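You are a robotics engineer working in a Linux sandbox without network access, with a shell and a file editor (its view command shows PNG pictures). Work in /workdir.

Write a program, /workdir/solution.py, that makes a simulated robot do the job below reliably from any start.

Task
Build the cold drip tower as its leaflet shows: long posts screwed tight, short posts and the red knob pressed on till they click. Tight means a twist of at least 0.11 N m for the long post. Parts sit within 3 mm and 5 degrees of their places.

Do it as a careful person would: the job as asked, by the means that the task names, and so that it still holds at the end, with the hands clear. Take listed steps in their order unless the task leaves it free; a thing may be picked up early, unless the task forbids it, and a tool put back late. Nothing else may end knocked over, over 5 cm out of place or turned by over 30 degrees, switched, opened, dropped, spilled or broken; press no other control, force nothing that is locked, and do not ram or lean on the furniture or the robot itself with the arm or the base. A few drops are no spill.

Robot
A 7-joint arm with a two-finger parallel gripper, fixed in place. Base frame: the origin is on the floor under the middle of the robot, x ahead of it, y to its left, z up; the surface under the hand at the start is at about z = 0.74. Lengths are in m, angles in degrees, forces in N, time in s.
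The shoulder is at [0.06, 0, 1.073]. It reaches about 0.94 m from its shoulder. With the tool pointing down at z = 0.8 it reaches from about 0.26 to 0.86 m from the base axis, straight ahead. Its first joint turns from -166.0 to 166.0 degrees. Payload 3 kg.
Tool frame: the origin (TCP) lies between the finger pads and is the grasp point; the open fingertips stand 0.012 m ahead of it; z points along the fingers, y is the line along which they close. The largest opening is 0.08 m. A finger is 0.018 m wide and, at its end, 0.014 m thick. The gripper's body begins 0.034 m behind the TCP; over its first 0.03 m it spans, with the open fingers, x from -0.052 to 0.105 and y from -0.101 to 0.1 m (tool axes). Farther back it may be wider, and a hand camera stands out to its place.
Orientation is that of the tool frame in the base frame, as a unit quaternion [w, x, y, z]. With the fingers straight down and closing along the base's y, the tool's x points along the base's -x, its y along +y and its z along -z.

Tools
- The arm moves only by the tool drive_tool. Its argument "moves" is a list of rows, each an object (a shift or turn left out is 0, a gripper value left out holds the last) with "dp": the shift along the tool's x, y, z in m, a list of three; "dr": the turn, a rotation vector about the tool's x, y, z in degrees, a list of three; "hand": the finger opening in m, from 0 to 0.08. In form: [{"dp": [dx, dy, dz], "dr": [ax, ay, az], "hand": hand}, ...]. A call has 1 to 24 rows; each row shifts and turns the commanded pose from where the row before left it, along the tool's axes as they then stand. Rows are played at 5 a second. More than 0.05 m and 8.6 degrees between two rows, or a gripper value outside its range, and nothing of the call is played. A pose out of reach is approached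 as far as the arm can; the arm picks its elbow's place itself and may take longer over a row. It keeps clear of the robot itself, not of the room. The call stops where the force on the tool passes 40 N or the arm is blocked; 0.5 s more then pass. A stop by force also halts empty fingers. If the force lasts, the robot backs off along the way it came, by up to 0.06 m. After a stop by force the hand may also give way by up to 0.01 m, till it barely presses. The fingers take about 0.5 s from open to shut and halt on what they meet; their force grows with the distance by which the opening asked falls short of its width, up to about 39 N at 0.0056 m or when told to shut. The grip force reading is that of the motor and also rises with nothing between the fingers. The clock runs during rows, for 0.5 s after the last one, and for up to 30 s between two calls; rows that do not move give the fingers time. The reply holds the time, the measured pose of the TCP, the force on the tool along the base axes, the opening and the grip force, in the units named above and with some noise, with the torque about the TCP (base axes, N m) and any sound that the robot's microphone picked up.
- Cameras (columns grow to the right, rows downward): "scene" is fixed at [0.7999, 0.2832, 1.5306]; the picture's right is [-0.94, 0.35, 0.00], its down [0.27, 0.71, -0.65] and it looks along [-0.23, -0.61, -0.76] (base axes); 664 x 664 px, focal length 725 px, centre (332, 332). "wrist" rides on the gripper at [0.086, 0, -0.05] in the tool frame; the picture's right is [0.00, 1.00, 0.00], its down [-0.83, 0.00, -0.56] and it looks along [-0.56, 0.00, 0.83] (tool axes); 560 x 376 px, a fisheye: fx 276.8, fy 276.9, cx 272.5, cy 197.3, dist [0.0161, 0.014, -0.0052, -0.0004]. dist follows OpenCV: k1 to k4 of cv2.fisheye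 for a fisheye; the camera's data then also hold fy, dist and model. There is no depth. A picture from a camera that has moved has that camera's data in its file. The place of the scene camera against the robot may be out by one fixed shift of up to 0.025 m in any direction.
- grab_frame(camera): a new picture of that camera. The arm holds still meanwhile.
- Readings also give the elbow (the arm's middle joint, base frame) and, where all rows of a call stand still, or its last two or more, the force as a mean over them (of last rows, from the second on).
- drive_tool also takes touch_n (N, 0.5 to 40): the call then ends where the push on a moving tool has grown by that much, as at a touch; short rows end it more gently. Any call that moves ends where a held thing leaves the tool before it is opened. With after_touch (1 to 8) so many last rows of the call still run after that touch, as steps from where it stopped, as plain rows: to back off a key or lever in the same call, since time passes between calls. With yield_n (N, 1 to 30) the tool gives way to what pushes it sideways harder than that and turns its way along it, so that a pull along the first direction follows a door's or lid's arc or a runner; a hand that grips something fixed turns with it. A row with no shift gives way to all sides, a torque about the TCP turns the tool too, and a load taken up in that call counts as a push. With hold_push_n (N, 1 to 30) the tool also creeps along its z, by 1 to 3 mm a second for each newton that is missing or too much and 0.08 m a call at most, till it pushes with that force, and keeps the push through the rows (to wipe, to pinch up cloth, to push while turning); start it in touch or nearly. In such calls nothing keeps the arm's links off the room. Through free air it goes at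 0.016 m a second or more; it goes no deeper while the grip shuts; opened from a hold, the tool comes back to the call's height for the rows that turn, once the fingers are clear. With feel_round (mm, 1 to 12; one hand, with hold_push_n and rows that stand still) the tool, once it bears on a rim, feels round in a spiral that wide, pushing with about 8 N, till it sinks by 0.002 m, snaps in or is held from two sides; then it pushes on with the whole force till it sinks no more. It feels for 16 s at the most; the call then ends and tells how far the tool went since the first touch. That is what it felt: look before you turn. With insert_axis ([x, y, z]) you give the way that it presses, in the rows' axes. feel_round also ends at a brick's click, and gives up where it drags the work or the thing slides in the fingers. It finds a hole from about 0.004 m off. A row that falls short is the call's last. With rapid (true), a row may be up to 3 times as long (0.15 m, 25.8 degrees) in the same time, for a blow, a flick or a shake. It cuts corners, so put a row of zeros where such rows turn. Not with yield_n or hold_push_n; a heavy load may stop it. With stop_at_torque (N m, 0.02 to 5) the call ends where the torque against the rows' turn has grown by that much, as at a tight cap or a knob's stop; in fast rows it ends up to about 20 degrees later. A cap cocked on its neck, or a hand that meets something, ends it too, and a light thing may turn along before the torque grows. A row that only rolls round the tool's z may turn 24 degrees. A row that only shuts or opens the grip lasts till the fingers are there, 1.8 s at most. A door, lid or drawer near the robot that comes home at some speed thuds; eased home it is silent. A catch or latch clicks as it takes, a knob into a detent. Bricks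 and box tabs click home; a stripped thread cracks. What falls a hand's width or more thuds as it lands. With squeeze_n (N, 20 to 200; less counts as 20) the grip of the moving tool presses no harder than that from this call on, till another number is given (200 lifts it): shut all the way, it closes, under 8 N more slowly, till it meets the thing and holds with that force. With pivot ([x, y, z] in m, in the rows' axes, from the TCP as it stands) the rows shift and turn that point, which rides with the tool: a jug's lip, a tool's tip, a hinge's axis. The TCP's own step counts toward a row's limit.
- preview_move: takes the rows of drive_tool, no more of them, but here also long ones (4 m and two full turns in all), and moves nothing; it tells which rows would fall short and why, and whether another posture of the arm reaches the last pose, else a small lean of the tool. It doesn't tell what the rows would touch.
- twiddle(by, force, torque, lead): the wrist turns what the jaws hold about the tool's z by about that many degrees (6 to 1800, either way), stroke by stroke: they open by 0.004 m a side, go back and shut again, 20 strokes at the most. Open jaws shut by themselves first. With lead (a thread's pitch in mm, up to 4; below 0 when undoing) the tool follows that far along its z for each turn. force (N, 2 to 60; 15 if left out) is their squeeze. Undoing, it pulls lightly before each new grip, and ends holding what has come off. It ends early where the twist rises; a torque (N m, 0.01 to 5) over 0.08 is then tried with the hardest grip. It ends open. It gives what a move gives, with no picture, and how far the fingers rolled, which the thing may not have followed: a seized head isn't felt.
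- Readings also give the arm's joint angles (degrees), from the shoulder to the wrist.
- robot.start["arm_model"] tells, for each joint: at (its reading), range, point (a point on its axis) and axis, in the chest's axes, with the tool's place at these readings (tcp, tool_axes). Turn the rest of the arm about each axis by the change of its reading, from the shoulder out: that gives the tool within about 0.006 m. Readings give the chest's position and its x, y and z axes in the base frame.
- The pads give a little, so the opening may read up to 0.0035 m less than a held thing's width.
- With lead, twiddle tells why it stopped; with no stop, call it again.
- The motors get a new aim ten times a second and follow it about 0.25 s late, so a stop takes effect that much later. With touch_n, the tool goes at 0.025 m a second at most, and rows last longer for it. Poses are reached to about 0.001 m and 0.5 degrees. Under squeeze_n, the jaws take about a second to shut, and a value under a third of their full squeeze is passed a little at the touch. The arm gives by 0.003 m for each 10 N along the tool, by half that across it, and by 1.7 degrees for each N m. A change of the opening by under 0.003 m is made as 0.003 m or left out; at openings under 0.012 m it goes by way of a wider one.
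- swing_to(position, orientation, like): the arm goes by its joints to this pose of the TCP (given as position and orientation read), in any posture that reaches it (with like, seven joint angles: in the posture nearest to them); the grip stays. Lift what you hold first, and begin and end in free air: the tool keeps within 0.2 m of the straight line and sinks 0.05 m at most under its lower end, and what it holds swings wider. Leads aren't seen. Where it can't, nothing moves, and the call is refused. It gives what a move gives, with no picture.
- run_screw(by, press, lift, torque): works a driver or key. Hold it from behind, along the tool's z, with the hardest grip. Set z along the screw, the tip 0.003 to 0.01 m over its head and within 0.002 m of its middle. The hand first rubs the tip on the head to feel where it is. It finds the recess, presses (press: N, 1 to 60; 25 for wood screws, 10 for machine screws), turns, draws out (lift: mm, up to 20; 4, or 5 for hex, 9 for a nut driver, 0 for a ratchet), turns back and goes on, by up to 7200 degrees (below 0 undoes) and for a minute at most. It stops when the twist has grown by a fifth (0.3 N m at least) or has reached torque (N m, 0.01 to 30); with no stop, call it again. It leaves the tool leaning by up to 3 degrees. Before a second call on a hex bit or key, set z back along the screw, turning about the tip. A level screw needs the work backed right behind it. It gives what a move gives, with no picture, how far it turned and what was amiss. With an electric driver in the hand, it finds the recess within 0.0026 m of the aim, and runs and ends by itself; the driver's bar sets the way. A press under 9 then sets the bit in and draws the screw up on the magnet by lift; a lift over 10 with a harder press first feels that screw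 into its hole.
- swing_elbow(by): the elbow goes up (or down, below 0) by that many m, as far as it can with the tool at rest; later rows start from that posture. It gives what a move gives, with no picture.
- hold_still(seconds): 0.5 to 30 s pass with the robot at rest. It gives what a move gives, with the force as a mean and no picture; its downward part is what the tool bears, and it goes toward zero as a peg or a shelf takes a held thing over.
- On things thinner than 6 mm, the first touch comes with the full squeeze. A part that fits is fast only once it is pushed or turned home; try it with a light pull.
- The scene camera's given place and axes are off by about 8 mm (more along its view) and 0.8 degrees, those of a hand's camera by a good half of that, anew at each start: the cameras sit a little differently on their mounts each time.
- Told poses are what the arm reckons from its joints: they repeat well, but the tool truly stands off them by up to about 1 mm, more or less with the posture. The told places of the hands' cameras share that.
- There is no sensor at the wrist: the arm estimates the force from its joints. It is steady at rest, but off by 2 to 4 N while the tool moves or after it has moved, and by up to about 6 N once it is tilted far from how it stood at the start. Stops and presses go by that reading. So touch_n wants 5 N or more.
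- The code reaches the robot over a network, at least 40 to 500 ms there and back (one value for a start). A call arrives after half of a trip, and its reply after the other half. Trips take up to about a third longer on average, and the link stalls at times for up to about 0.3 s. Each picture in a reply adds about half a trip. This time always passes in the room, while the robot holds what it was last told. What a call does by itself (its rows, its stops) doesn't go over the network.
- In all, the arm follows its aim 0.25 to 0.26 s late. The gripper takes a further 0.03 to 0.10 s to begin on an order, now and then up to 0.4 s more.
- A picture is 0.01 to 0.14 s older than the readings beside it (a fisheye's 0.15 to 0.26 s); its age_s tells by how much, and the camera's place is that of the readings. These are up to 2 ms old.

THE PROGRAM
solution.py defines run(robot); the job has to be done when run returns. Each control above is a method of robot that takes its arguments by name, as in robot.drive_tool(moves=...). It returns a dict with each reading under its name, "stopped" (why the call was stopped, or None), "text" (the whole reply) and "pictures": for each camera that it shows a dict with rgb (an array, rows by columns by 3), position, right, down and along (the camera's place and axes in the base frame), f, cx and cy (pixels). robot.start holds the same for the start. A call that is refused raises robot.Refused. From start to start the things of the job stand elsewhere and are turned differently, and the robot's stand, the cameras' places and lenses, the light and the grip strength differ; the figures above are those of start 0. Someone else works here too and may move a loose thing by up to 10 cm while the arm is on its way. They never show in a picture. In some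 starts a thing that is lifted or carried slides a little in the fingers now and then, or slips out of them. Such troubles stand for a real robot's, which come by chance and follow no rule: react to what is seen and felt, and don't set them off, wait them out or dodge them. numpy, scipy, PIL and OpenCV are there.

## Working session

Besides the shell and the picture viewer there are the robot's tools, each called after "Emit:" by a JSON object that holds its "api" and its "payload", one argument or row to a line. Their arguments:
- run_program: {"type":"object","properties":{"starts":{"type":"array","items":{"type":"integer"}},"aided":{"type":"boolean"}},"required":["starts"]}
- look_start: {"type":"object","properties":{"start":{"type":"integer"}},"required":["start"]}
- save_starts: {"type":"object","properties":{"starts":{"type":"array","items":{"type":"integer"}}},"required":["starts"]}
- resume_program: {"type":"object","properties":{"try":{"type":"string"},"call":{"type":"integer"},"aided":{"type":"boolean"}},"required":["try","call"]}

Start 0 reads:
time_s: 0.0
position: [0.2161, -0.3737, 1.0097]
orientation: [0.0, 0.0, 1.0, -0.001]
wrist_force: [0.0, 0.0, 0.0]
moment: [0.0, 0.0, 0.0]
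grip_width: 0.0799
finger_force: 0.0
joint angles: [-65.0, -20.2, -2.3, 149.8, -1.1, 50.3, -66.5]
elbow: [0.044, 0.0269, 1.398]
chest position: [-0.0, 0.0, 1.073]
chest axes: [[1.0, 0.0, 0.0], [0.0, 1.0, 0.0], [0.0, 0.0, 1.0]]
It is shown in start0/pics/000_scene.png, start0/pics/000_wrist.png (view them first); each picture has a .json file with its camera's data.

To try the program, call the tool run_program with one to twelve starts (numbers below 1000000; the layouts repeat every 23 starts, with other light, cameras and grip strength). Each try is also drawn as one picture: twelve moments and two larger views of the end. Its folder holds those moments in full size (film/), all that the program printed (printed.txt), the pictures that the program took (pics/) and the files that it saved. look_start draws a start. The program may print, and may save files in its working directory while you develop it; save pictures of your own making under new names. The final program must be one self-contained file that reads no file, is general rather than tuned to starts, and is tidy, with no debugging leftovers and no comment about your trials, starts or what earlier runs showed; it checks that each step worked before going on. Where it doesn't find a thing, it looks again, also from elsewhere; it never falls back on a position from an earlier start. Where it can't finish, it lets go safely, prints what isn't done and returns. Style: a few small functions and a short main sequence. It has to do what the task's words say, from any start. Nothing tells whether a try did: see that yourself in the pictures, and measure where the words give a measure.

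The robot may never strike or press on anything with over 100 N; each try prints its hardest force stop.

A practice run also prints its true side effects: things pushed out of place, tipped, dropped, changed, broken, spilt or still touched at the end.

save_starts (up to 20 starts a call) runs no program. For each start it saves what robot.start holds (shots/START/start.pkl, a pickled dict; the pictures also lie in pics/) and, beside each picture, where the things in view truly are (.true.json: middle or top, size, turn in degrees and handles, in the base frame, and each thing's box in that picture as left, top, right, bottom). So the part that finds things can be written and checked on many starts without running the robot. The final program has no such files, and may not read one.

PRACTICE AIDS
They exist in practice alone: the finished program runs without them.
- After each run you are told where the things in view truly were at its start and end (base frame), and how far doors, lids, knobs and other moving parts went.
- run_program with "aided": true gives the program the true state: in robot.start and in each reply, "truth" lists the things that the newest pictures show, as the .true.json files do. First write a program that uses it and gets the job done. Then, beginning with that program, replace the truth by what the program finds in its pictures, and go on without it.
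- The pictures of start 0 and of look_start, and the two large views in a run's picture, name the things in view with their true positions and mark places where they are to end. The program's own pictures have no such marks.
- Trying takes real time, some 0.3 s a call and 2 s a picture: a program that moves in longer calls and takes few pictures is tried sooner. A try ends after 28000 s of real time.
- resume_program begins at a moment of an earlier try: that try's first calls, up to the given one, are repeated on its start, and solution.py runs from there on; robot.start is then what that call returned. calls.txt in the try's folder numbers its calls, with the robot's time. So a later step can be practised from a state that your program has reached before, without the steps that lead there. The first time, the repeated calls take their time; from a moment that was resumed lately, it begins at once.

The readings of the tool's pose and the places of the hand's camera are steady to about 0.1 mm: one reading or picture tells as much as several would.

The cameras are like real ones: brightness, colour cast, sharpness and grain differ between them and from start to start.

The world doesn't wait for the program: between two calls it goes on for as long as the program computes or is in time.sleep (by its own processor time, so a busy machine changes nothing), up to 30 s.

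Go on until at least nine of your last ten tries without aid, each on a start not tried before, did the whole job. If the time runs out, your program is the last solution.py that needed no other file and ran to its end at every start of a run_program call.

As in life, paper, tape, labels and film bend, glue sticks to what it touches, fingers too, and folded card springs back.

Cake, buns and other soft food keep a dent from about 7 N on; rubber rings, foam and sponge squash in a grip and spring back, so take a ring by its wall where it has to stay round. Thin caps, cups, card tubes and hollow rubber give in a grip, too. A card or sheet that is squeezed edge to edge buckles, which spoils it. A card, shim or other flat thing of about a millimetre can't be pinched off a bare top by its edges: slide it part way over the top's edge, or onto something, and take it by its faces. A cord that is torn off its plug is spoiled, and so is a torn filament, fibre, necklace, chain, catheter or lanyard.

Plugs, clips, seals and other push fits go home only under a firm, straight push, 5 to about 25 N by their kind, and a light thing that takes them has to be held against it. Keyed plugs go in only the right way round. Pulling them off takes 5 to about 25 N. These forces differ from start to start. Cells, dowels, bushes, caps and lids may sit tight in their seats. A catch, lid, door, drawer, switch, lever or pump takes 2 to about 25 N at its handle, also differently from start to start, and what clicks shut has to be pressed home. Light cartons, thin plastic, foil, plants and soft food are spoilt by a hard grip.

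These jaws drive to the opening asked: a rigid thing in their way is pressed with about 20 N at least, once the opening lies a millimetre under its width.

```bash
cd /workdir; ls -laR . | head -50; cat start0/pics/*.json; nproc; python3 -c "import cv2, numpy, scipy; print(cv2.__version__, numpy.__version__, scipy.__version__)"; pip list 2>/dev/null
```

```text
.:
total 16
drwxr-xr-x  4 agent agent 4096 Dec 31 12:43 .
drwxr-xr-x 22 root  root  4096 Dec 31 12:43 ..
drwxr-xr-x  2 agent agent 4096 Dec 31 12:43 pics
drwxr-xr-x  3 agent agent 4096 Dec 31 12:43 start0

./pics:
total 8
drwxr-xr-x 2 agent agent 4096 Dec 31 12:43 .
drwxr-xr-x 4 agent agent 4096 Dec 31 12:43 ..

./start0:
total 12
drwxr-xr-x 3 agent agent 4096 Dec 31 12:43 .
drwxr-xr-x 4 agent agent 4096 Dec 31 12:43 ..
drwxr-xr-x 2 agent agent 4096 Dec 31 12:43 pics

./start0/pics:
total 920
drwxr-xr-x 2 agent agent   4096 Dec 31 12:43 .
drwxr-xr-x 3 agent agent   4096 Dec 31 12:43 ..
-rw-r--r-- 1 agent agent    198 Jan  1  1970 000_scene.json
-rw-r--r-- 1 agent agent 633905 Jan  1  1970 000_scene.png
-rw-r--r-- 1 agent agent    272 Jan  1  1970 000_wrist.json
-rw-r--r-- 1 agent agent 290305 Jan  1  1970 000_wrist.png
{"position": [0.7999, 0.2832, 1.5306], "right": [-0.9358, 0.3524, 0.0], "down": [0.2683, 0.7125, -0.6483], "along": [-0.2285, -0.6067, -0.7614], "f": 725.1, "cx": 332.0, "cy": 332.0, "age_s": 0.074}{"position": [0.1299, -0.373, 1.0596], "right": [-0.0017, 1.0, -0.0003], "down": [0.8264, 0.0016, 0.5631], "along": [0.5631, 0.0007, -0.8264], "f": 276.8, "cx": 272.5, "cy": 197.3, "fy": 276.9, "dist": [0.0161, 0.014, -0.0052, -0.0004], "model": "fisheye", "age_s": 0.186}2
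4.12.0 2.3.5 1.16.1
```

View /workdir/start0/pics/000_scene.png

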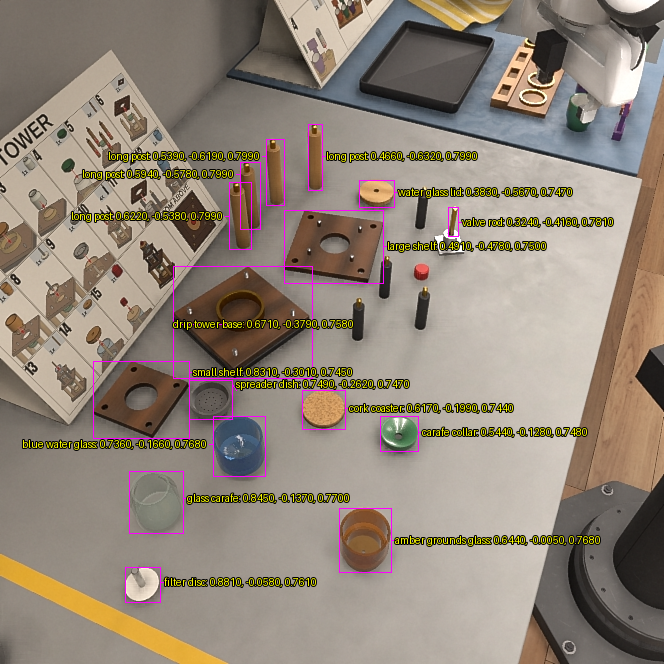

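View /workdir/start0/pics/000_wrist.png

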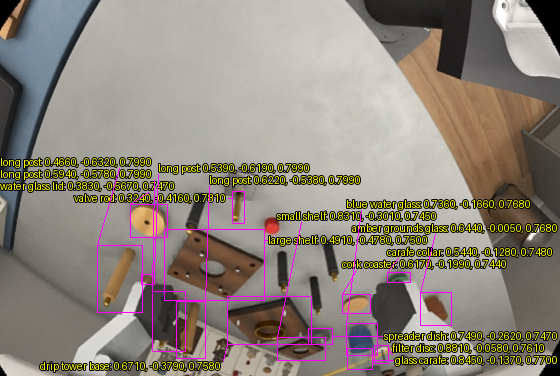

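Emit:
{"api": "save_starts", "payload": {
  "starts": [0,1,2,3,4,5,6,7,8,9,10,11,12,13,14,15,16,17,18,19]
}}

```text
shots/0: start.pkl, pics/000_scene.true.json, pics/000_wrist.true.json
shots/1: start.pkl, pics/000_scene.true.json, pics/000_wrist.true.json
shots/2: start.pkl, pics/000_scene.true.json, pics/000_wrist.true.json
shots/3: start.pkl, pics/000_scene.true.json, pics/000_wrist.true.json
shots/4: start.pkl, pics/000_scene.true.json, pics/000_wrist.true.json
shots/5: start.pkl, pics/000_scene.true.json, pics/000_wrist.true.json
shots/6: start.pkl, pics/000_scene.true.json, pics/000_wrist.true.json
shots/7: start.pkl, pics/000_scene.true.json, pics/000_wrist.true.json
shots/8: start.pkl, pics/000_scene.true.json, pics/000_wrist.true.json
shots/9: start.pkl, pics/000_scene.true.json, pics/000_wrist.true.json
shots/10: start.pkl, pics/000_scene.true.json, pics/000_wrist.true.json
shots/11: start.pkl, pics/000_scene.true.json, pics/000_wrist.true.json
shots/12: start.pkl, pics/000_scene.true.json, pics/000_wrist.true.json
shots/13: start.pkl, pics/000_scene.true.json, pics/000_wrist.true.json
shots/14: start.pkl, pics/000_scene.true.json, pics/000_wrist.true.json
shots/15: start.pkl, pics/000_scene.true.json, pics/000_wrist.true.json
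shots/16: start.pkl, pics/000_scene.true.json, pics/000_wrist.true.json
shots/17: start.pkl, pics/000_scene.true.json, pics/000_wrist.true.json
shots/18: start.pkl, pics/000_scene.true.json, pics/000_wrist.true.json
shots/19: start.pkl, pics/000_scene.true.json, pics/000_wrist.true.json
```

```bash
cd /workdir; ls -R shots | head -30; cat shots/0/pics/*scene*.true.json
```

```text
shots:
0
1
10
11
12
13
14
15
16
17
18
19
2
3
4
5
6
7
8
9

shots/0:
pics
start.pkl

shots/0/pics:
000_scene.json
000_scene.png
000_scene.true.json
{"time_s": 0.0, "things": [{"name": "drip tower base", "centre": [0.671, -0.379, 0.758], "size": [0.14, 0.14, 0.036], "yaw": -158.0, "tilt": 0, "foot_top_z": [0.74, 0.776], "box": [173, 266, 312, 378]}, {"name": "cork coaster", "centre": [0.617, -0.199, 0.744], "size": [0.055, 0.055, 0.008], "yaw": 122.0, "tilt": 0, "foot_top_z": [0.74, 0.748], "box": [302, 390, 345, 429]}, {"name": "glass carafe", "centre": [0.845, -0.137, 0.77], "size": [0.054, 0.054, 0.06], "yaw": 42.0, "tilt": 0, "foot_top_z": [0.74, 0.8], "box": [129, 471, 183, 533]}, {"name": "carafe collar", "centre": [0.544, -0.128, 0.748], "size": [0.046, 0.046, 0.015], "yaw": 129.0, "tilt": 0, "foot_top_z": [0.74, 0.755], "box": [380, 416, 418, 451]}, {"name": "large shelf", "centre": [0.491, -0.478, 0.75], "size": [0.13, 0.13, 0.021], "yaw": -124.0, "tilt": 0, "foot_top_z": [0.74, 0.761], "box": [284, 210, 383, 283]}, {"name": "amber grounds glass", "centre": [0.644, -0.005, 0.768], "size": [0.055, 0.054, 0.056], "yaw": -137.0, "tilt": 0, "foot_top_z": [0.74, 0.796], "box": [339, 508, 391, 572]}, {"name": "filter disc", "centre": [0.881, -0.058, 0.761], "size": [0.036, 0.036, 0.043], "yaw": -140.0, "tilt": 0, "foot_top_z": [0.74, 0.783], "box": [125, 567, 160, 602]}, {"name": "spreader dish",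 "centre": [0.749, -0.262, 0.747], "size": [0.054, 0.053, 0.015], "yaw": -50.0, "tilt": 0, "foot_top_z": [0.74, 0.755], "box": [189, 380, 232, 419]}, {"name": "small shelf", "centre": [0.831, -0.301, 0.745], "size": [0.088, 0.088, 0.01], "yaw": -135.0, "tilt": 0, "foot_top_z": [0.74, 0.75], "box": [93, 361, 189, 438]}, {"name": "blue water glass", "centre": [0.736, -0.166, 0.768], "size": [0.059, 0.058, 0.056], "yaw": -129.0, "tilt": 0, "foot_top_z": [0.74, 0.796], "box": [213, 416, 265, 476]}, {"name": "valve rod", "centre": [0.324, -0.416, 0.781], "size": [0.008, 0.008, 0.071], "yaw": -105.0, "tilt": 0, "foot_top_z": [0.746, 0.817], "box": [448, 207, 458, 236]}, {"name": "water glass lid", "centre": [0.383, -0.567, 0.747], "size": [0.058, 0.058, 0.014], "yaw": 8.0, "tilt": 0, "foot_top_z": [0.74, 0.754], "box": [359, 180, 394, 207]}, {"name": "long post", "centre": [0.622, -0.538, 0.799], "size": [0.022, 0.022, 0.119], "yaw": 71.0, "tilt": 0, "foot_top_z": [0.74, 0.859], "box": [229, 182, 251, 249]}, {"name": "long post", "centre": [0.594, -0.578, 0.799], "size": [0.022, 0.022, 0.119], "yaw": 49.0, "tilt": 0, "foot_top_z": [0.74, 0.859], "box": [240, 162, 260, 229]}, {"name": "long post", "centre": [0.539, -0.619, 0.799], "size": [0.022, 0.022, 0.119], "yaw": 23.0, "tilt": 0, "foot_top_z": [0.74, 0.859], "box": [266, 139, 284, 205]}, {"name": "long post", "centre": [0.466, -0.632, 0.799], "size": [0.022, 0.022, 0.119], "yaw": 49.0, "tilt": 0, "foot_top_z": [0.74, 0.859], "box": [308, 124, 322, 190]}]}
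```

```bash
cd /workdir; python3 -c "
import pickle,json
s=pickle.load(open('shots/0/start.pkl','rb'))
for k,v in s.items():
    if k!='pictures': print(k, v)
print({k:(v if k!='rgb' else v.shape) for k,v in s['pictures']['wrist'].items()})
import numpy as np, cv2
for part in range(4):
    ims=[cv2.imread(f'shots/{i}/pics/000_scene.png') for i in range(part*6,min(20,part*6+6))]
    while len(ims)<6: ims.append(ims[0]*0)
    cv2.imwrite(f'/tmp/m{part}.png',np.vstack([np.hstack(ims[:3]),np.hstack(ims[3:])]))
names={}
for i in range(20):
    for c in ['scene','wrist']:
        for t in json.load(open(f'shots/{i}/pics/000_{c}.true.json'))['things']:
            names.setdefault(t['name'],[]).append((i,t))
for n,l in names.items():
    print(n,len(l),set(tuple(t['size']) for i,t in l), set(k for i,t in l for k in t))
"
```

```text
stopped None
text time_s: 0.0
position: [0.2161, -0.3737, 1.0097]
orientation: [0.0, 0.0, 1.0, -0.001]
wrist_force: [0.0, 0.0, 0.0]
moment: [0.0, 0.0, 0.0]
grip_width: 0.0799
finger_force: 0.0
joint angles: [-65.0, -20.2, -2.3, 149.8, -1.1, 50.3, -66.5]
elbow: [0.044, 0.0269, 1.398]
chest position: [-0.0, 0.0, 1.073]
chest axes: [[1.0, 0.0, 0.0], [0.0, 1.0, 0.0], [0.0, 0.0, 1.0]]
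time_s 0.0
position [0.2161, -0.3737, 1.0097]
orientation [0.0, 0.0, 1.0, -0.001]
wrist_force [0.0, 0.0, 0.0]
moment [0.0, 0.0, 0.0]
grip_width 0.0799
finger_force 0.0
joint angles [-65.0, -20.2, -2.3, 149.8, -1.1, 50.3, -66.5]
elbow [0.044, 0.0269, 1.398]
chest position [-0.0, 0.0, 1.073]
chest axes [[1.0, 0.0, 0.0], [0.0, 1.0, 0.0], [0.0, 0.0, 1.0]]
arm_model {'at': [-65.01, -20.2, -2.28, 149.79, -1.07, 50.35, -66.52], 'range': [[-164.0, 164.0], [-99.0, 99.0], [-164.0, 164.0], [6.0, 174.0], [-164.0, 164.0], [-33.0, 179.0], [-209.0, 119.0]], 'point': [[0.06, 0.0, 0.0], [0.06, 0.0, 0.0], [0.0139, 0.0989, 0.2966], [0.0436, 0.0274, 0.325], [0.1812, -0.2927, 0.1438], [0.1812, -0.2927, 0.1438], [0.2163, -0.3735, 0.0368]], 'axis': [[0.0, 0.0, 1.0], [0.9064, 0.4225, 0.0], [-0.1459, 0.3129, 0.9385], [0.9214, 0.3883, 0.0138], [0.3072, -0.7065, -0.6376], [0.9169, 0.3992, -0.0006], [-0.0002, -0.001, -1.0]], 'slides': [False, False, False, False, False, False, False], 'tcp': [0.2163, -0.3736, -0.0632], 'tool_axes': [[-1.0, -0.0008, 0.0002], [-0.0008, 1.0, -0.001], [-0.0002, -0.001, -1.0]]}
{'position': array([ 0.1299, -0.373 ,  1.0596]), 'right': array([-1.7e-03,  1.0e+00, -3.0e-04]), 'down': array([0.8264, 0.0016, 0.5631]), 'along': array([ 5.631e-01,  7.000e-04, -8.264e-01]), 'f': 276.8, 'cx': 272.5, 'cy': 197.3, 'fy': 276.9, 'dist': array([ 0.0161,  0.014 , -0.0052, -0.0004]), 'model': 'fisheye', 'age_s': 0.186, 'rgb': (376, 560, 3)}
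drip tower base 40 {(0.14, 0.14, 0.036)} {'size', 'tilt', 'foot_top_z', 'centre', 'yaw', 'name', 'box'}
cork coaster 40 {(0.055, 0.055, 0.008)} {'size', 'tilt', 'foot_top_z', 'centre', 'yaw', 'name', 'box'}
glass carafe 40 {(0.054, 0.054, 0.06)} {'size', 'tilt', 'foot_top_z', 'centre', 'yaw', 'name', 'box'}
carafe collar 40 {(0.046, 0.046, 0.015)} {'size', 'tilt', 'foot_top_z', 'centre', 'yaw', 'name', 'box'}
large shelf 40 {(0.13, 0.13, 0.021)} {'size', 'tilt', 'foot_top_z', 'centre', 'yaw', 'name', 'box'}
amber grounds glass 40 {(0.055, 0.054, 0.056)} {'size', 'tilt', 'foot_top_z', 'centre', 'yaw', 'name', 'box'}
filter disc 40 {(0.036, 0.036, 0.043)} {'size', 'tilt', 'foot_top_z', 'centre', 'yaw', 'name', 'box'}
spreader dish 40 {(0.054, 0.053, 0.015)} {'size', 'tilt', 'foot_top_z', 'centre', 'yaw', 'name', 'box'}
small shelf 40 {(0.088, 0.088, 0.01)} {'size', 'tilt', 'foot_top_z', 'centre', 'yaw', 'name', 'box'}
blue water glass 40 {(0.059, 0.058, 0.056)} {'size', 'tilt', 'foot_top_z', 'centre', 'yaw', 'name', 'box'}
valve rod 40 {(0.008, 0.008, 0.071)} {'size', 'tilt', 'foot_top_z', 'centre', 'yaw', 'name', 'box'}
water glass lid 40 {(0.058, 0.058, 0.014)} {'size', 'tilt', 'foot_top_z', 'centre', 'yaw', 'name', 'box'}
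long post 160 {(0.022, 0.022, 0.119)} {'size', 'tilt', 'foot_top_z', 'centre', 'yaw', 'name', 'box'}
```

View /tmp/m0.png

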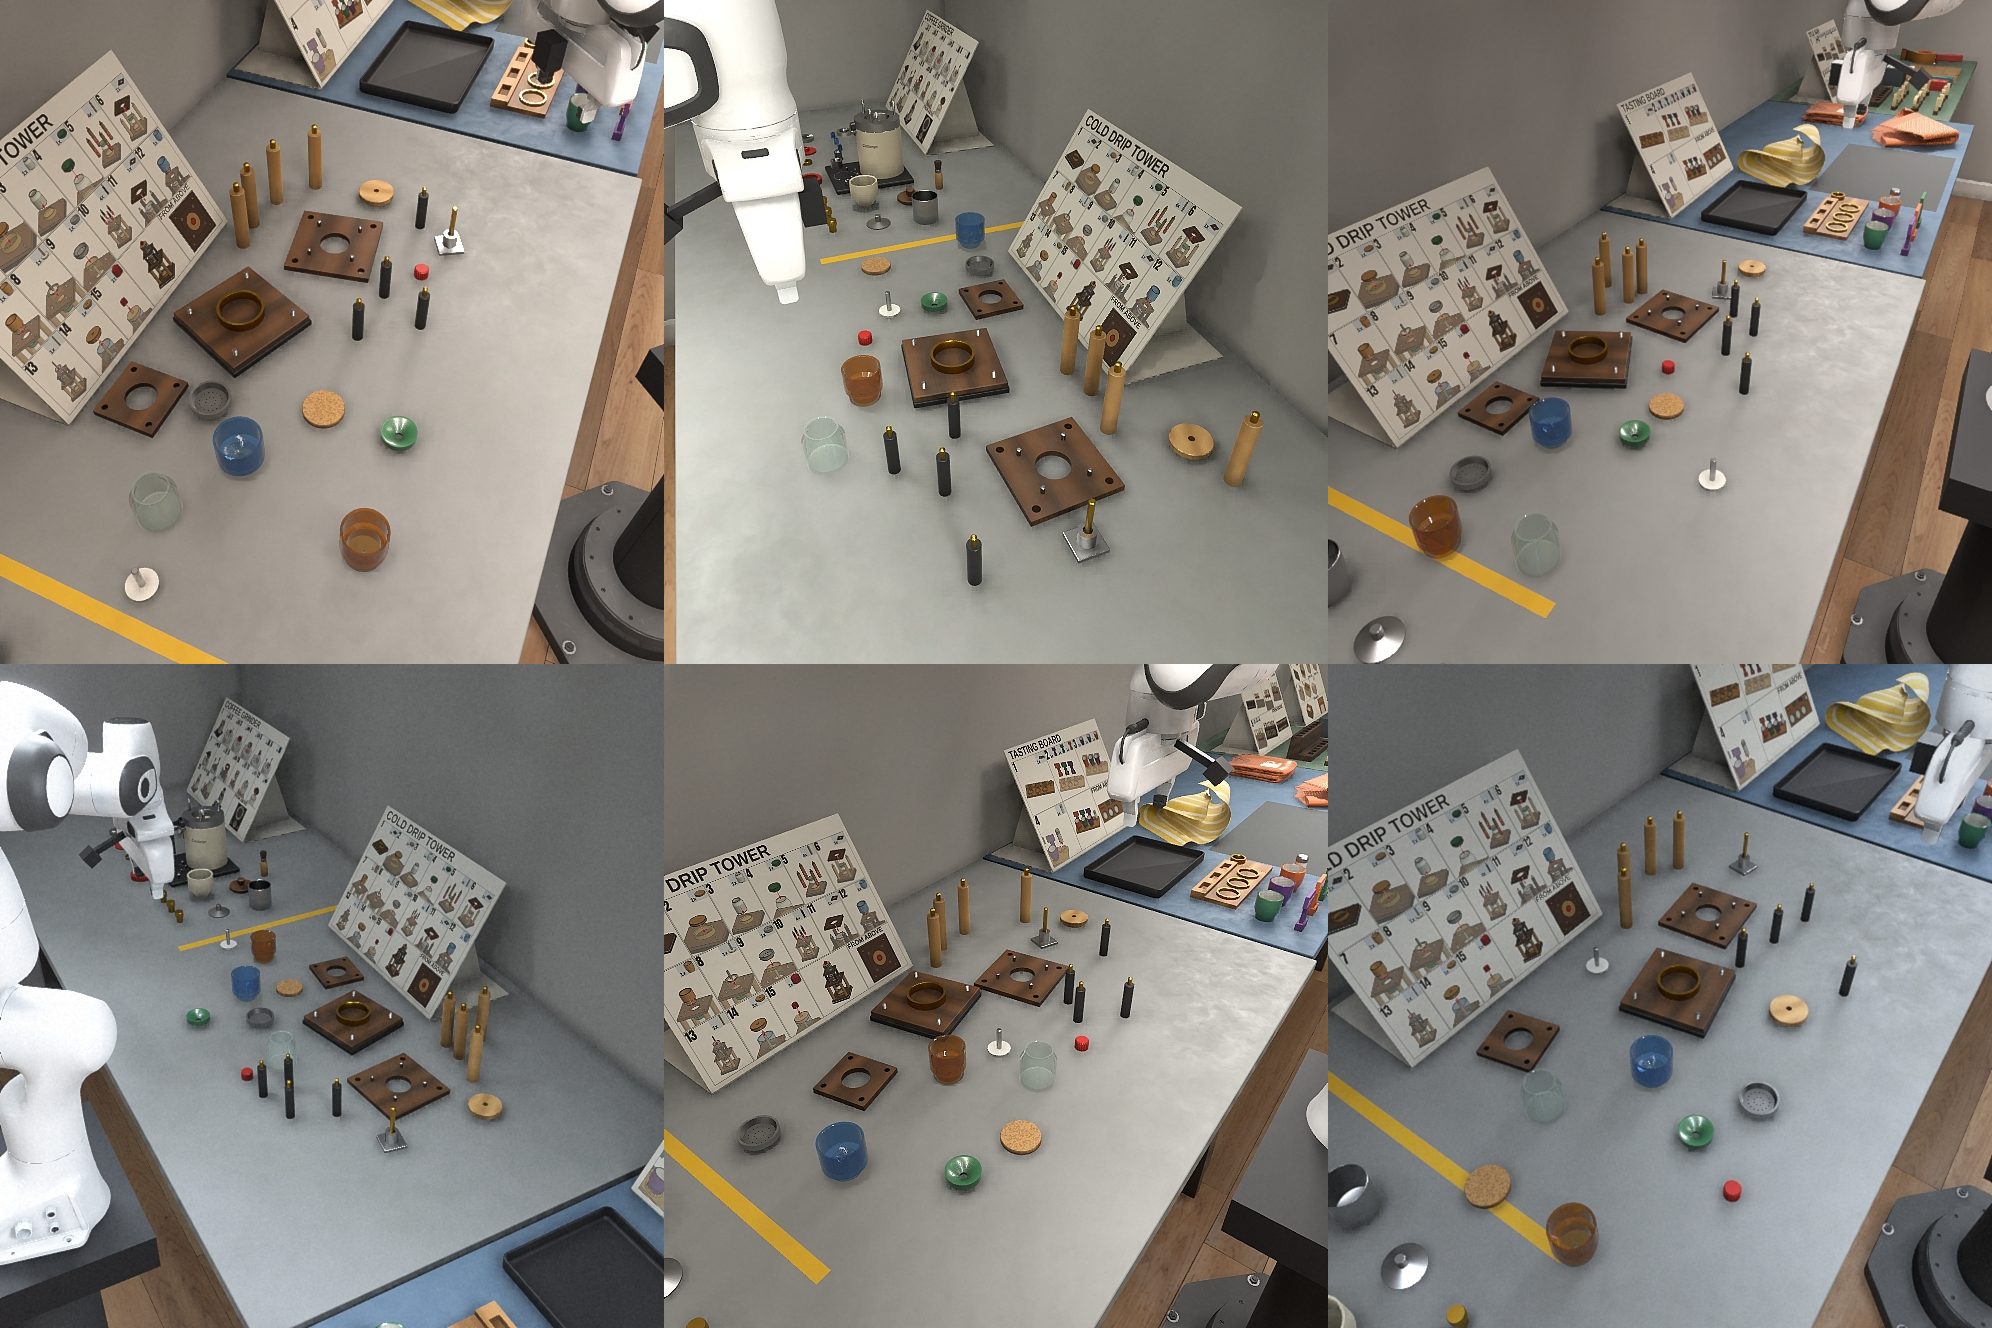

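View /tmp/m1.png

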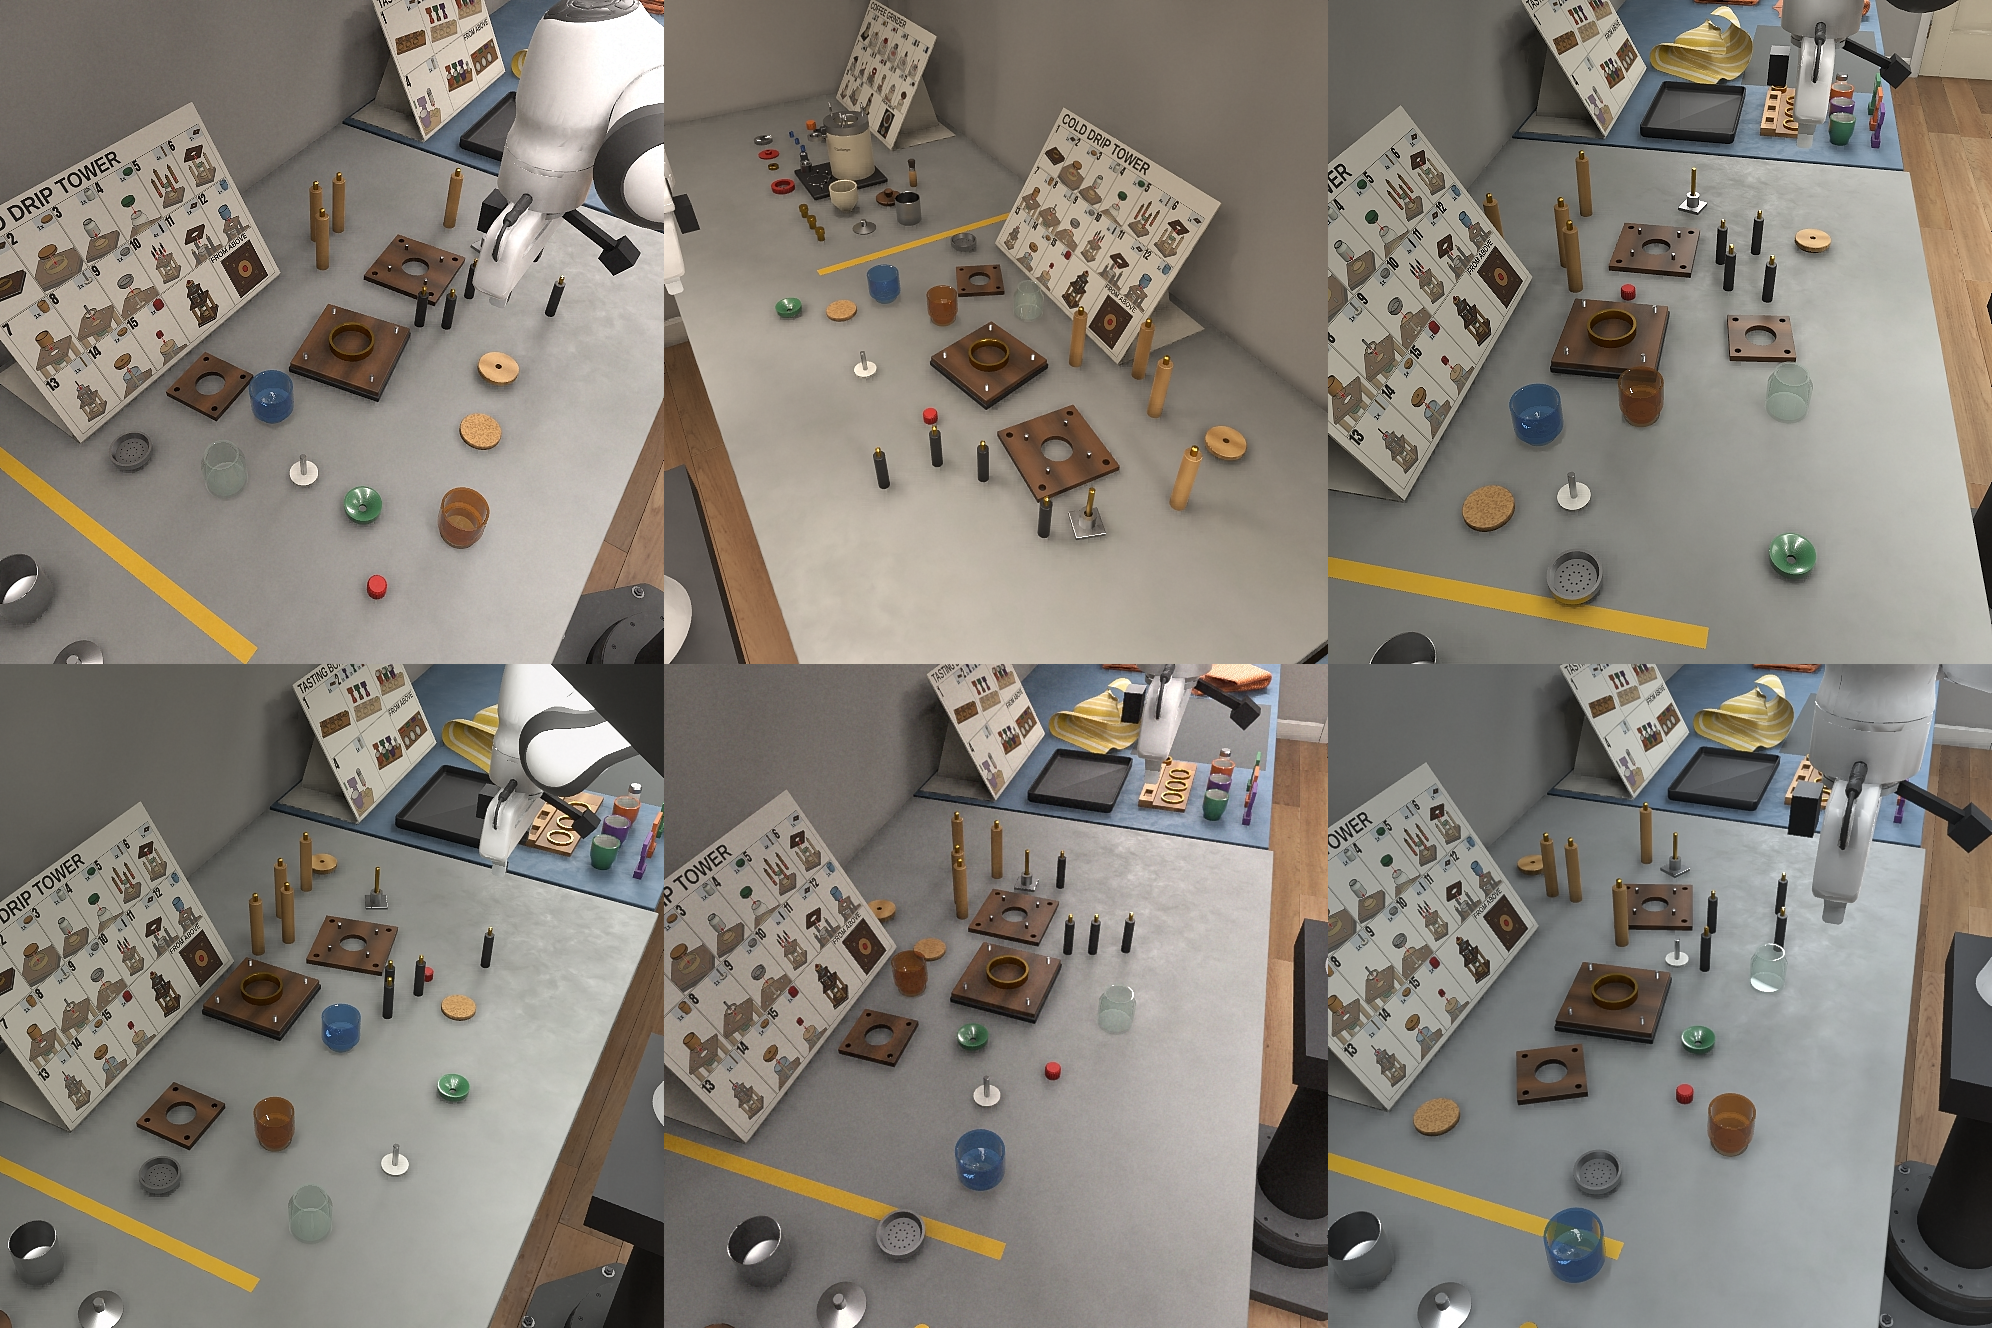

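View /tmp/m2.png

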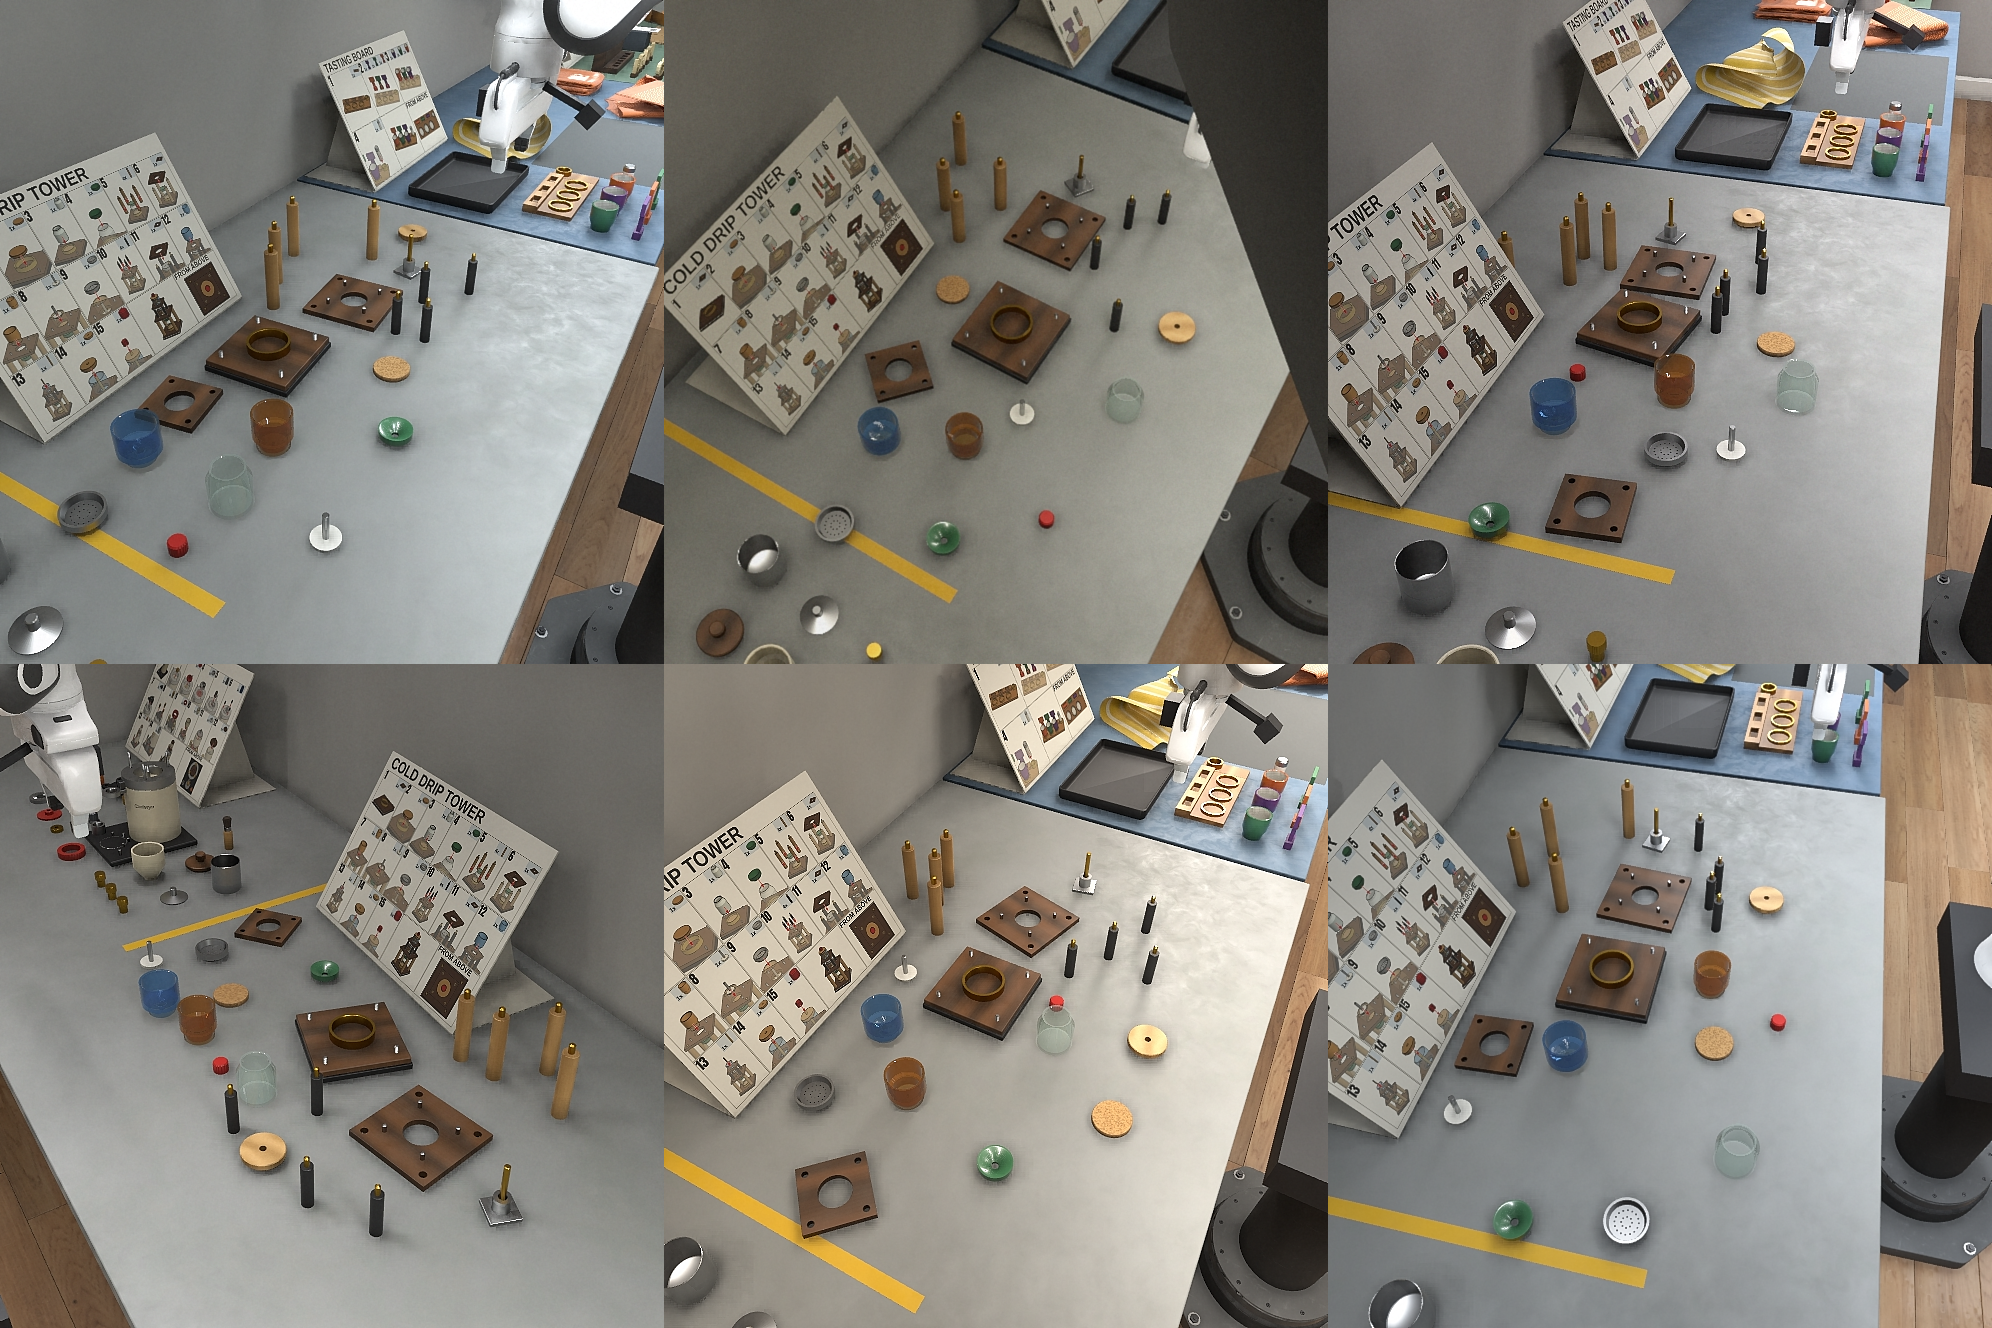

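```bash
cd /workdir; python3 -c "
import pickle,json
import numpy as np
names={}
for i in range(20):
    s=pickle.load(open(f'shots/{i}/start.pkl','rb'))
    T=json.load(open(f'shots/{i}/pics/000_scene.true.json'))['things']
    b=T[0]
    w=s['pictures']['wrist']
    print(i,s['position'],s['orientation'],s['chest position'],s['joint angles'],b['centre'],b['yaw'],b['foot_top_z'][0],s['pictures']['scene']['position'],s['pictures']['scene']['f'],w['f'],w['cx'],w['cy'])
    for t in T:
        names.setdefault(t['name'],[]).append(t['centre'])
for n,l in names.items():
    l=np.array(l); r=np.hypot(l[:,0]-0.06,l[:,1])
    print(n,l.min(0),l.max(0),r.min().round(3),r.max().round(3))
"
```

```text
0 [0.2161, -0.3737, 1.0097] [0.0, 0.0, 1.0, -0.001] [-0.0, 0.0, 1.073] [-65.0, -20.2, -2.3, 149.8, -1.1, 50.3, -66.5] [0.671, -0.379, 0.758] -158.0 0.74 [0.7999 0.2832 1.5306] 725.1 276.8 272.5 197.3
1 [0.4019, 0.0797, 1.0294] [0.0, 0.0, 1.0, 0.0] [0.0001, 0.0002, 1.0729] [13.1, -32.7, 0.0, 156.8, 0.0, 55.9, 13.1] [0.612, 0.177, 0.758] 82.0 0.74 [ 0.381  -0.5138  1.3787] 628.4 276.8 272.5 197.3
2 [0.4498, -0.2264, 1.0904] [-0.001, -0.001, 1.0, 0.0] [0.0001, -0.0001, 1.073] [3.0, -20.5, -30.6, 134.3, -11.4, 64.0, -21.0] [0.741, 0.22, 0.758] -155.0 0.74 [0.2321 0.9166 1.3762] 620.3 276.8 272.5 197.3
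3 [0.3612, 0.3808, 1.0467] [0.0, 0.0, 1.0, 0.0] [-0.0001, 0.0, 1.0731] [51.5, -8.9, 0.1, 132.6, 0.0, 56.3, 51.6] [0.674, 0.191, 0.758] 14.0 0.74 [-0.0492 -1.0365  1.7879] 912.2 276.8 272.5 197.3
4 [0.469, -0.0847, 1.0738] [0.0, -0.001, 1.0, 0.0] [0.0002, 0.0001, 1.073] [-9.9, -22.7, -1.7, 141.9, -0.7, 60.8, -11.1] [0.714, 0.151, 0.758] -167.0 0.74 [0.1146 0.7564 1.3813] 613.3 276.8 272.5 197.3
5 [0.3884, 0.0401, 1.0596] [0.0, 0.002, 1.0, 0.001] [0.0, -0.0, 1.0729] [15.4, -39.6, -8.0, 156.6, -5.6, 62.8, 12.0] [0.65, 0.213, 0.758] -79.0 0.74 [0.2657 0.7871 1.4787] 644.3 276.8 272.5 197.3
6 [0.4772, 0.0879, 0.9836] [0.0, -0.002, 1.0, -0.001] [-0.0001, 0.0001, 1.0728] [11.7, -13.6, 0.2, 147.9, 0.0, 45.8, 11.7] [0.678, 0.114, 0.758] -79.0 0.74 [0.3161 0.6612 1.4551] 639.2 276.8 272.5 197.3
7 [0.236, 0.3153, 0.9999] [0.0, 0.001, 1.0, 0.0] [-0.0, 0.0, 1.073] [60.1, -27.7, 0.7, 157.8, 0.5, 49.9, 60.5] [0.636, 0.171, 0.758] -77.0 0.74 [ 0.2444 -0.4965  1.4913] 642.5 276.8 272.5 197.3
8 [0.4931, -0.0069, 1.0158] [0.0, -0.003, 1.0, -0.001] [-0.0001, -0.0, 1.0729] [0.1, -15.6, -1.0, 144.5, -0.5, 51.0, -0.9] [0.714, 0.143, 0.758] 93.0 0.74 [0.5024 0.8348 1.3744] 683.1 276.8 272.5 197.3
9 [0.4096, -0.0756, 1.0273] [0.002, 0.002, 1.0, 0.001] [-0.0, 0.0002, 1.0731] [-11.1, -31.1, -1.1, 156.0, -0.5, 55.0, -11.6] [0.73, 0.084, 0.758] -89.0 0.74 [0.1471 1.0084 1.7055] 912.2 276.8 272.5 197.3
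10 [0.4451, 0.0896, 1.0864] [0.0, -0.001, 1.0, 0.0] [-0.0, -0.0001, 1.073] [11.6, -27.5, 1.4, 144.1, 0.7, 63.4, 12.4] [0.612, 0.207, 0.758] -92.0 0.74 [0.3565 0.946  1.4454] 642.7 276.8 272.5 197.3
11 [0.3362, 0.3501, 1.0797] [-0.001, 0.0, 1.0, 0.001] [0.0002, 0.0001, 1.0729] [54.7, -17.9, -2.9, 136.7, -0.9, 61.2, 52.5] [0.625, 0.217, 0.758] -173.0 0.74 [0.3266 0.9381 1.4317] 708.6 276.8 272.5 197.3
12 [0.4317, 0.002, 1.0338] [0.0, 0.0, 1.0, 0.0] [0.0001, -0.0001, 1.0731] [0.0, -28.8, 0.3, 153.2, 0.2, 55.6, 0.2] [0.68, 0.253, 0.758] 4.0 0.74 [0.1916 0.908  1.3592] 681.5 276.8 272.5 197.3
13 [0.4345, -0.0102, 1.0666] [0.0, 0.0, 1.0, 0.0] [-0.0002, 0.0001, 1.073] [-0.5, -30.5, -1.0, 149.4, -0.6, 61.0, -1.1] [0.625, 0.221, 0.758] -91.0 0.74 [0.2296 0.9262 1.9309] 912.2 276.8 272.5 197.3
14 [0.4249, -0.2668, 1.0342] [0.0, 0.0, 1.0, 0.0] [-0.0, 0.0, 1.0732] [17.3, -22.2, -51.3, 139.0, -20.6, 57.1, -20.3] [0.651, 0.097, 0.758] -10.0 0.74 [0.3131 1.1513 1.5307] 912.2 276.8 272.5 197.3
15 [0.4332, 0.3112, 1.0734] [0.0, 0.0, 1.0, 0.0] [-0.0001, -0.0001, 1.073] [39.7, -10.5, 0.1, 130.2, 0.1, 60.3, 39.8] [0.711, 0.056, 0.758] 162.0 0.74 [ 0.15   -0.778   1.5817] 912.2 276.8 272.5 197.3
16 [0.4623, -0.1933, 1.0304] [0.001, 0.0, 1.0, 0.002] [0.0002, 0.0, 1.0729] [23.8, -21.6, -47.8, 140.4, -19.0, 55.9, -11.0] [0.635, 0.136, 0.758] -90.0 0.74 [0.2977 0.7348 1.4933] 638.1 276.8 272.5 197.3
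17 [0.4355, -0.2134, 0.9987] [-0.001, -0.002, 1.0, 0.0] [0.0001, -0.0, 1.073] [15.4, -19.8, -44.8, 145.3, -18.1, 50.5, -16.1] [0.678, 0.163, 0.758] -90.0 0.74 [0.4882 0.7657 1.5334] 653.1 276.8 272.5 197.3
18 [0.3921, 0.1217, 1.0681] [0.0, -0.001, 1.0, 0.0] [0.0001, 0.0, 1.0729] [23.9, -34.9, -3.5, 152.4, -2.3, 62.5, 22.0] [0.67, -0.064, 0.758] -166.0 0.74 [ 0.2769 -0.5919  1.631 ] 699.8 276.8 272.5 197.3
19 [0.4781, 0.0817, 1.0251] [0.0, 0.0, 1.0, 0.0] [0.0002, -0.0002, 1.073] [10.9, -17.7, 0.2, 145.0, 0.0, 52.8, 11.0] [0.606, 0.094, 0.758] 1.0 0.74 [0.2576 0.7916 1.4949] 646.0 276.8 272.5 197.3
drip tower base [ 0.606 -0.379  0.758] [0.741 0.253 0.758] 0.554 0.719
cork coaster [ 0.375 -0.199  0.744] [0.78  0.615 0.744] 0.364 0.86
glass carafe [ 0.402 -0.137  0.77 ] [0.845 0.577 0.77 ] 0.351 0.797
carafe collar [ 0.389 -0.128  0.748] [0.772 0.566 0.748] 0.353 0.839
large shelf [ 0.491 -0.478  0.75 ] [0.715 0.049 0.75 ] 0.573 0.655
amber grounds glass [ 0.408 -0.005  0.768] [0.755 0.614 0.768] 0.449 0.886
filter disc [ 0.407 -0.058  0.761] [0.881 0.583 0.761] 0.452 0.87
spreader dish [ 0.45  -0.262  0.747] [0.815 0.646 0.747] 0.506 0.882
small shelf [ 0.516 -0.301  0.745] [0.831 0.514 0.745] 0.466 0.844
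blue water glass [ 0.515 -0.166  0.768] [0.772 0.601 0.768] 0.528 0.891
valve rod [ 0.324 -0.416  0.781] [ 0.737 -0.079  0.781] 0.493 0.712
water glass lid [ 0.374 -0.567  0.747] [0.915 0.154 0.747] 0.333 0.861
long post [ 0.466 -0.632  0.799] [0.942 0.127 0.799] 0.616 0.892
```

```bash
mkdir -p /workdir/dev; cd /workdir; cat > dev/leaf.py <<'E'
import pickle, numpy as np, cv2
s=pickle.load(open('shots/1/start.pkl','rb'))
c=s['pictures']['scene']
def ray(c,u,v):
    d=c['along']+c['right']*(u-c['cx'])/c['f']+c['down']*(v-c['cy'])/c['f']; return d/np.linalg.norm(d)
def hit(c,u,v,z):
    d=ray(c,u,v); return c['position']+d*(z-c['position'][2])/d[2]
bl=hit(c,1008-664,251,.74); br=hit(c,1122-664,385,.74)
print(bl,br,np.linalg.norm(bl-br))
e=(br-bl)/np.linalg.norm(br-bl)
for (u,v),b in (((1088-664,110),bl),((1243-664,208),br)):
    d=ray(c,u,v); t=(b-c['position'])@e/(d@e); print(c['position']+t*d)
s=pickle.load(open('shots/15/start.pkl','rb'))
im=s['pictures']['scene']['rgb'][:,:,::-1]
H=cv2.getPerspectiveTransform(np.float32([[392,752-664],[558,851-664],[452,1033-664],[317,908-664]]),np.float32([[0,0],[1400,0],[1400,1000],[0,1000]]))
cv2.imwrite('/tmp/l.png',cv2.warpPerspective(im,H,(1400,1000),flags=cv2.INTER_CUBIC))
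E
python3 dev/leaf.py
```

```text
[0.83326211 0.48246826 0.74      ] [0.82949425 0.05389199 0.74      ] 0.4285928373551999
[0.98890532 0.48109991 1.00004702]
[0.97709818 0.05259431 1.00278227]
```

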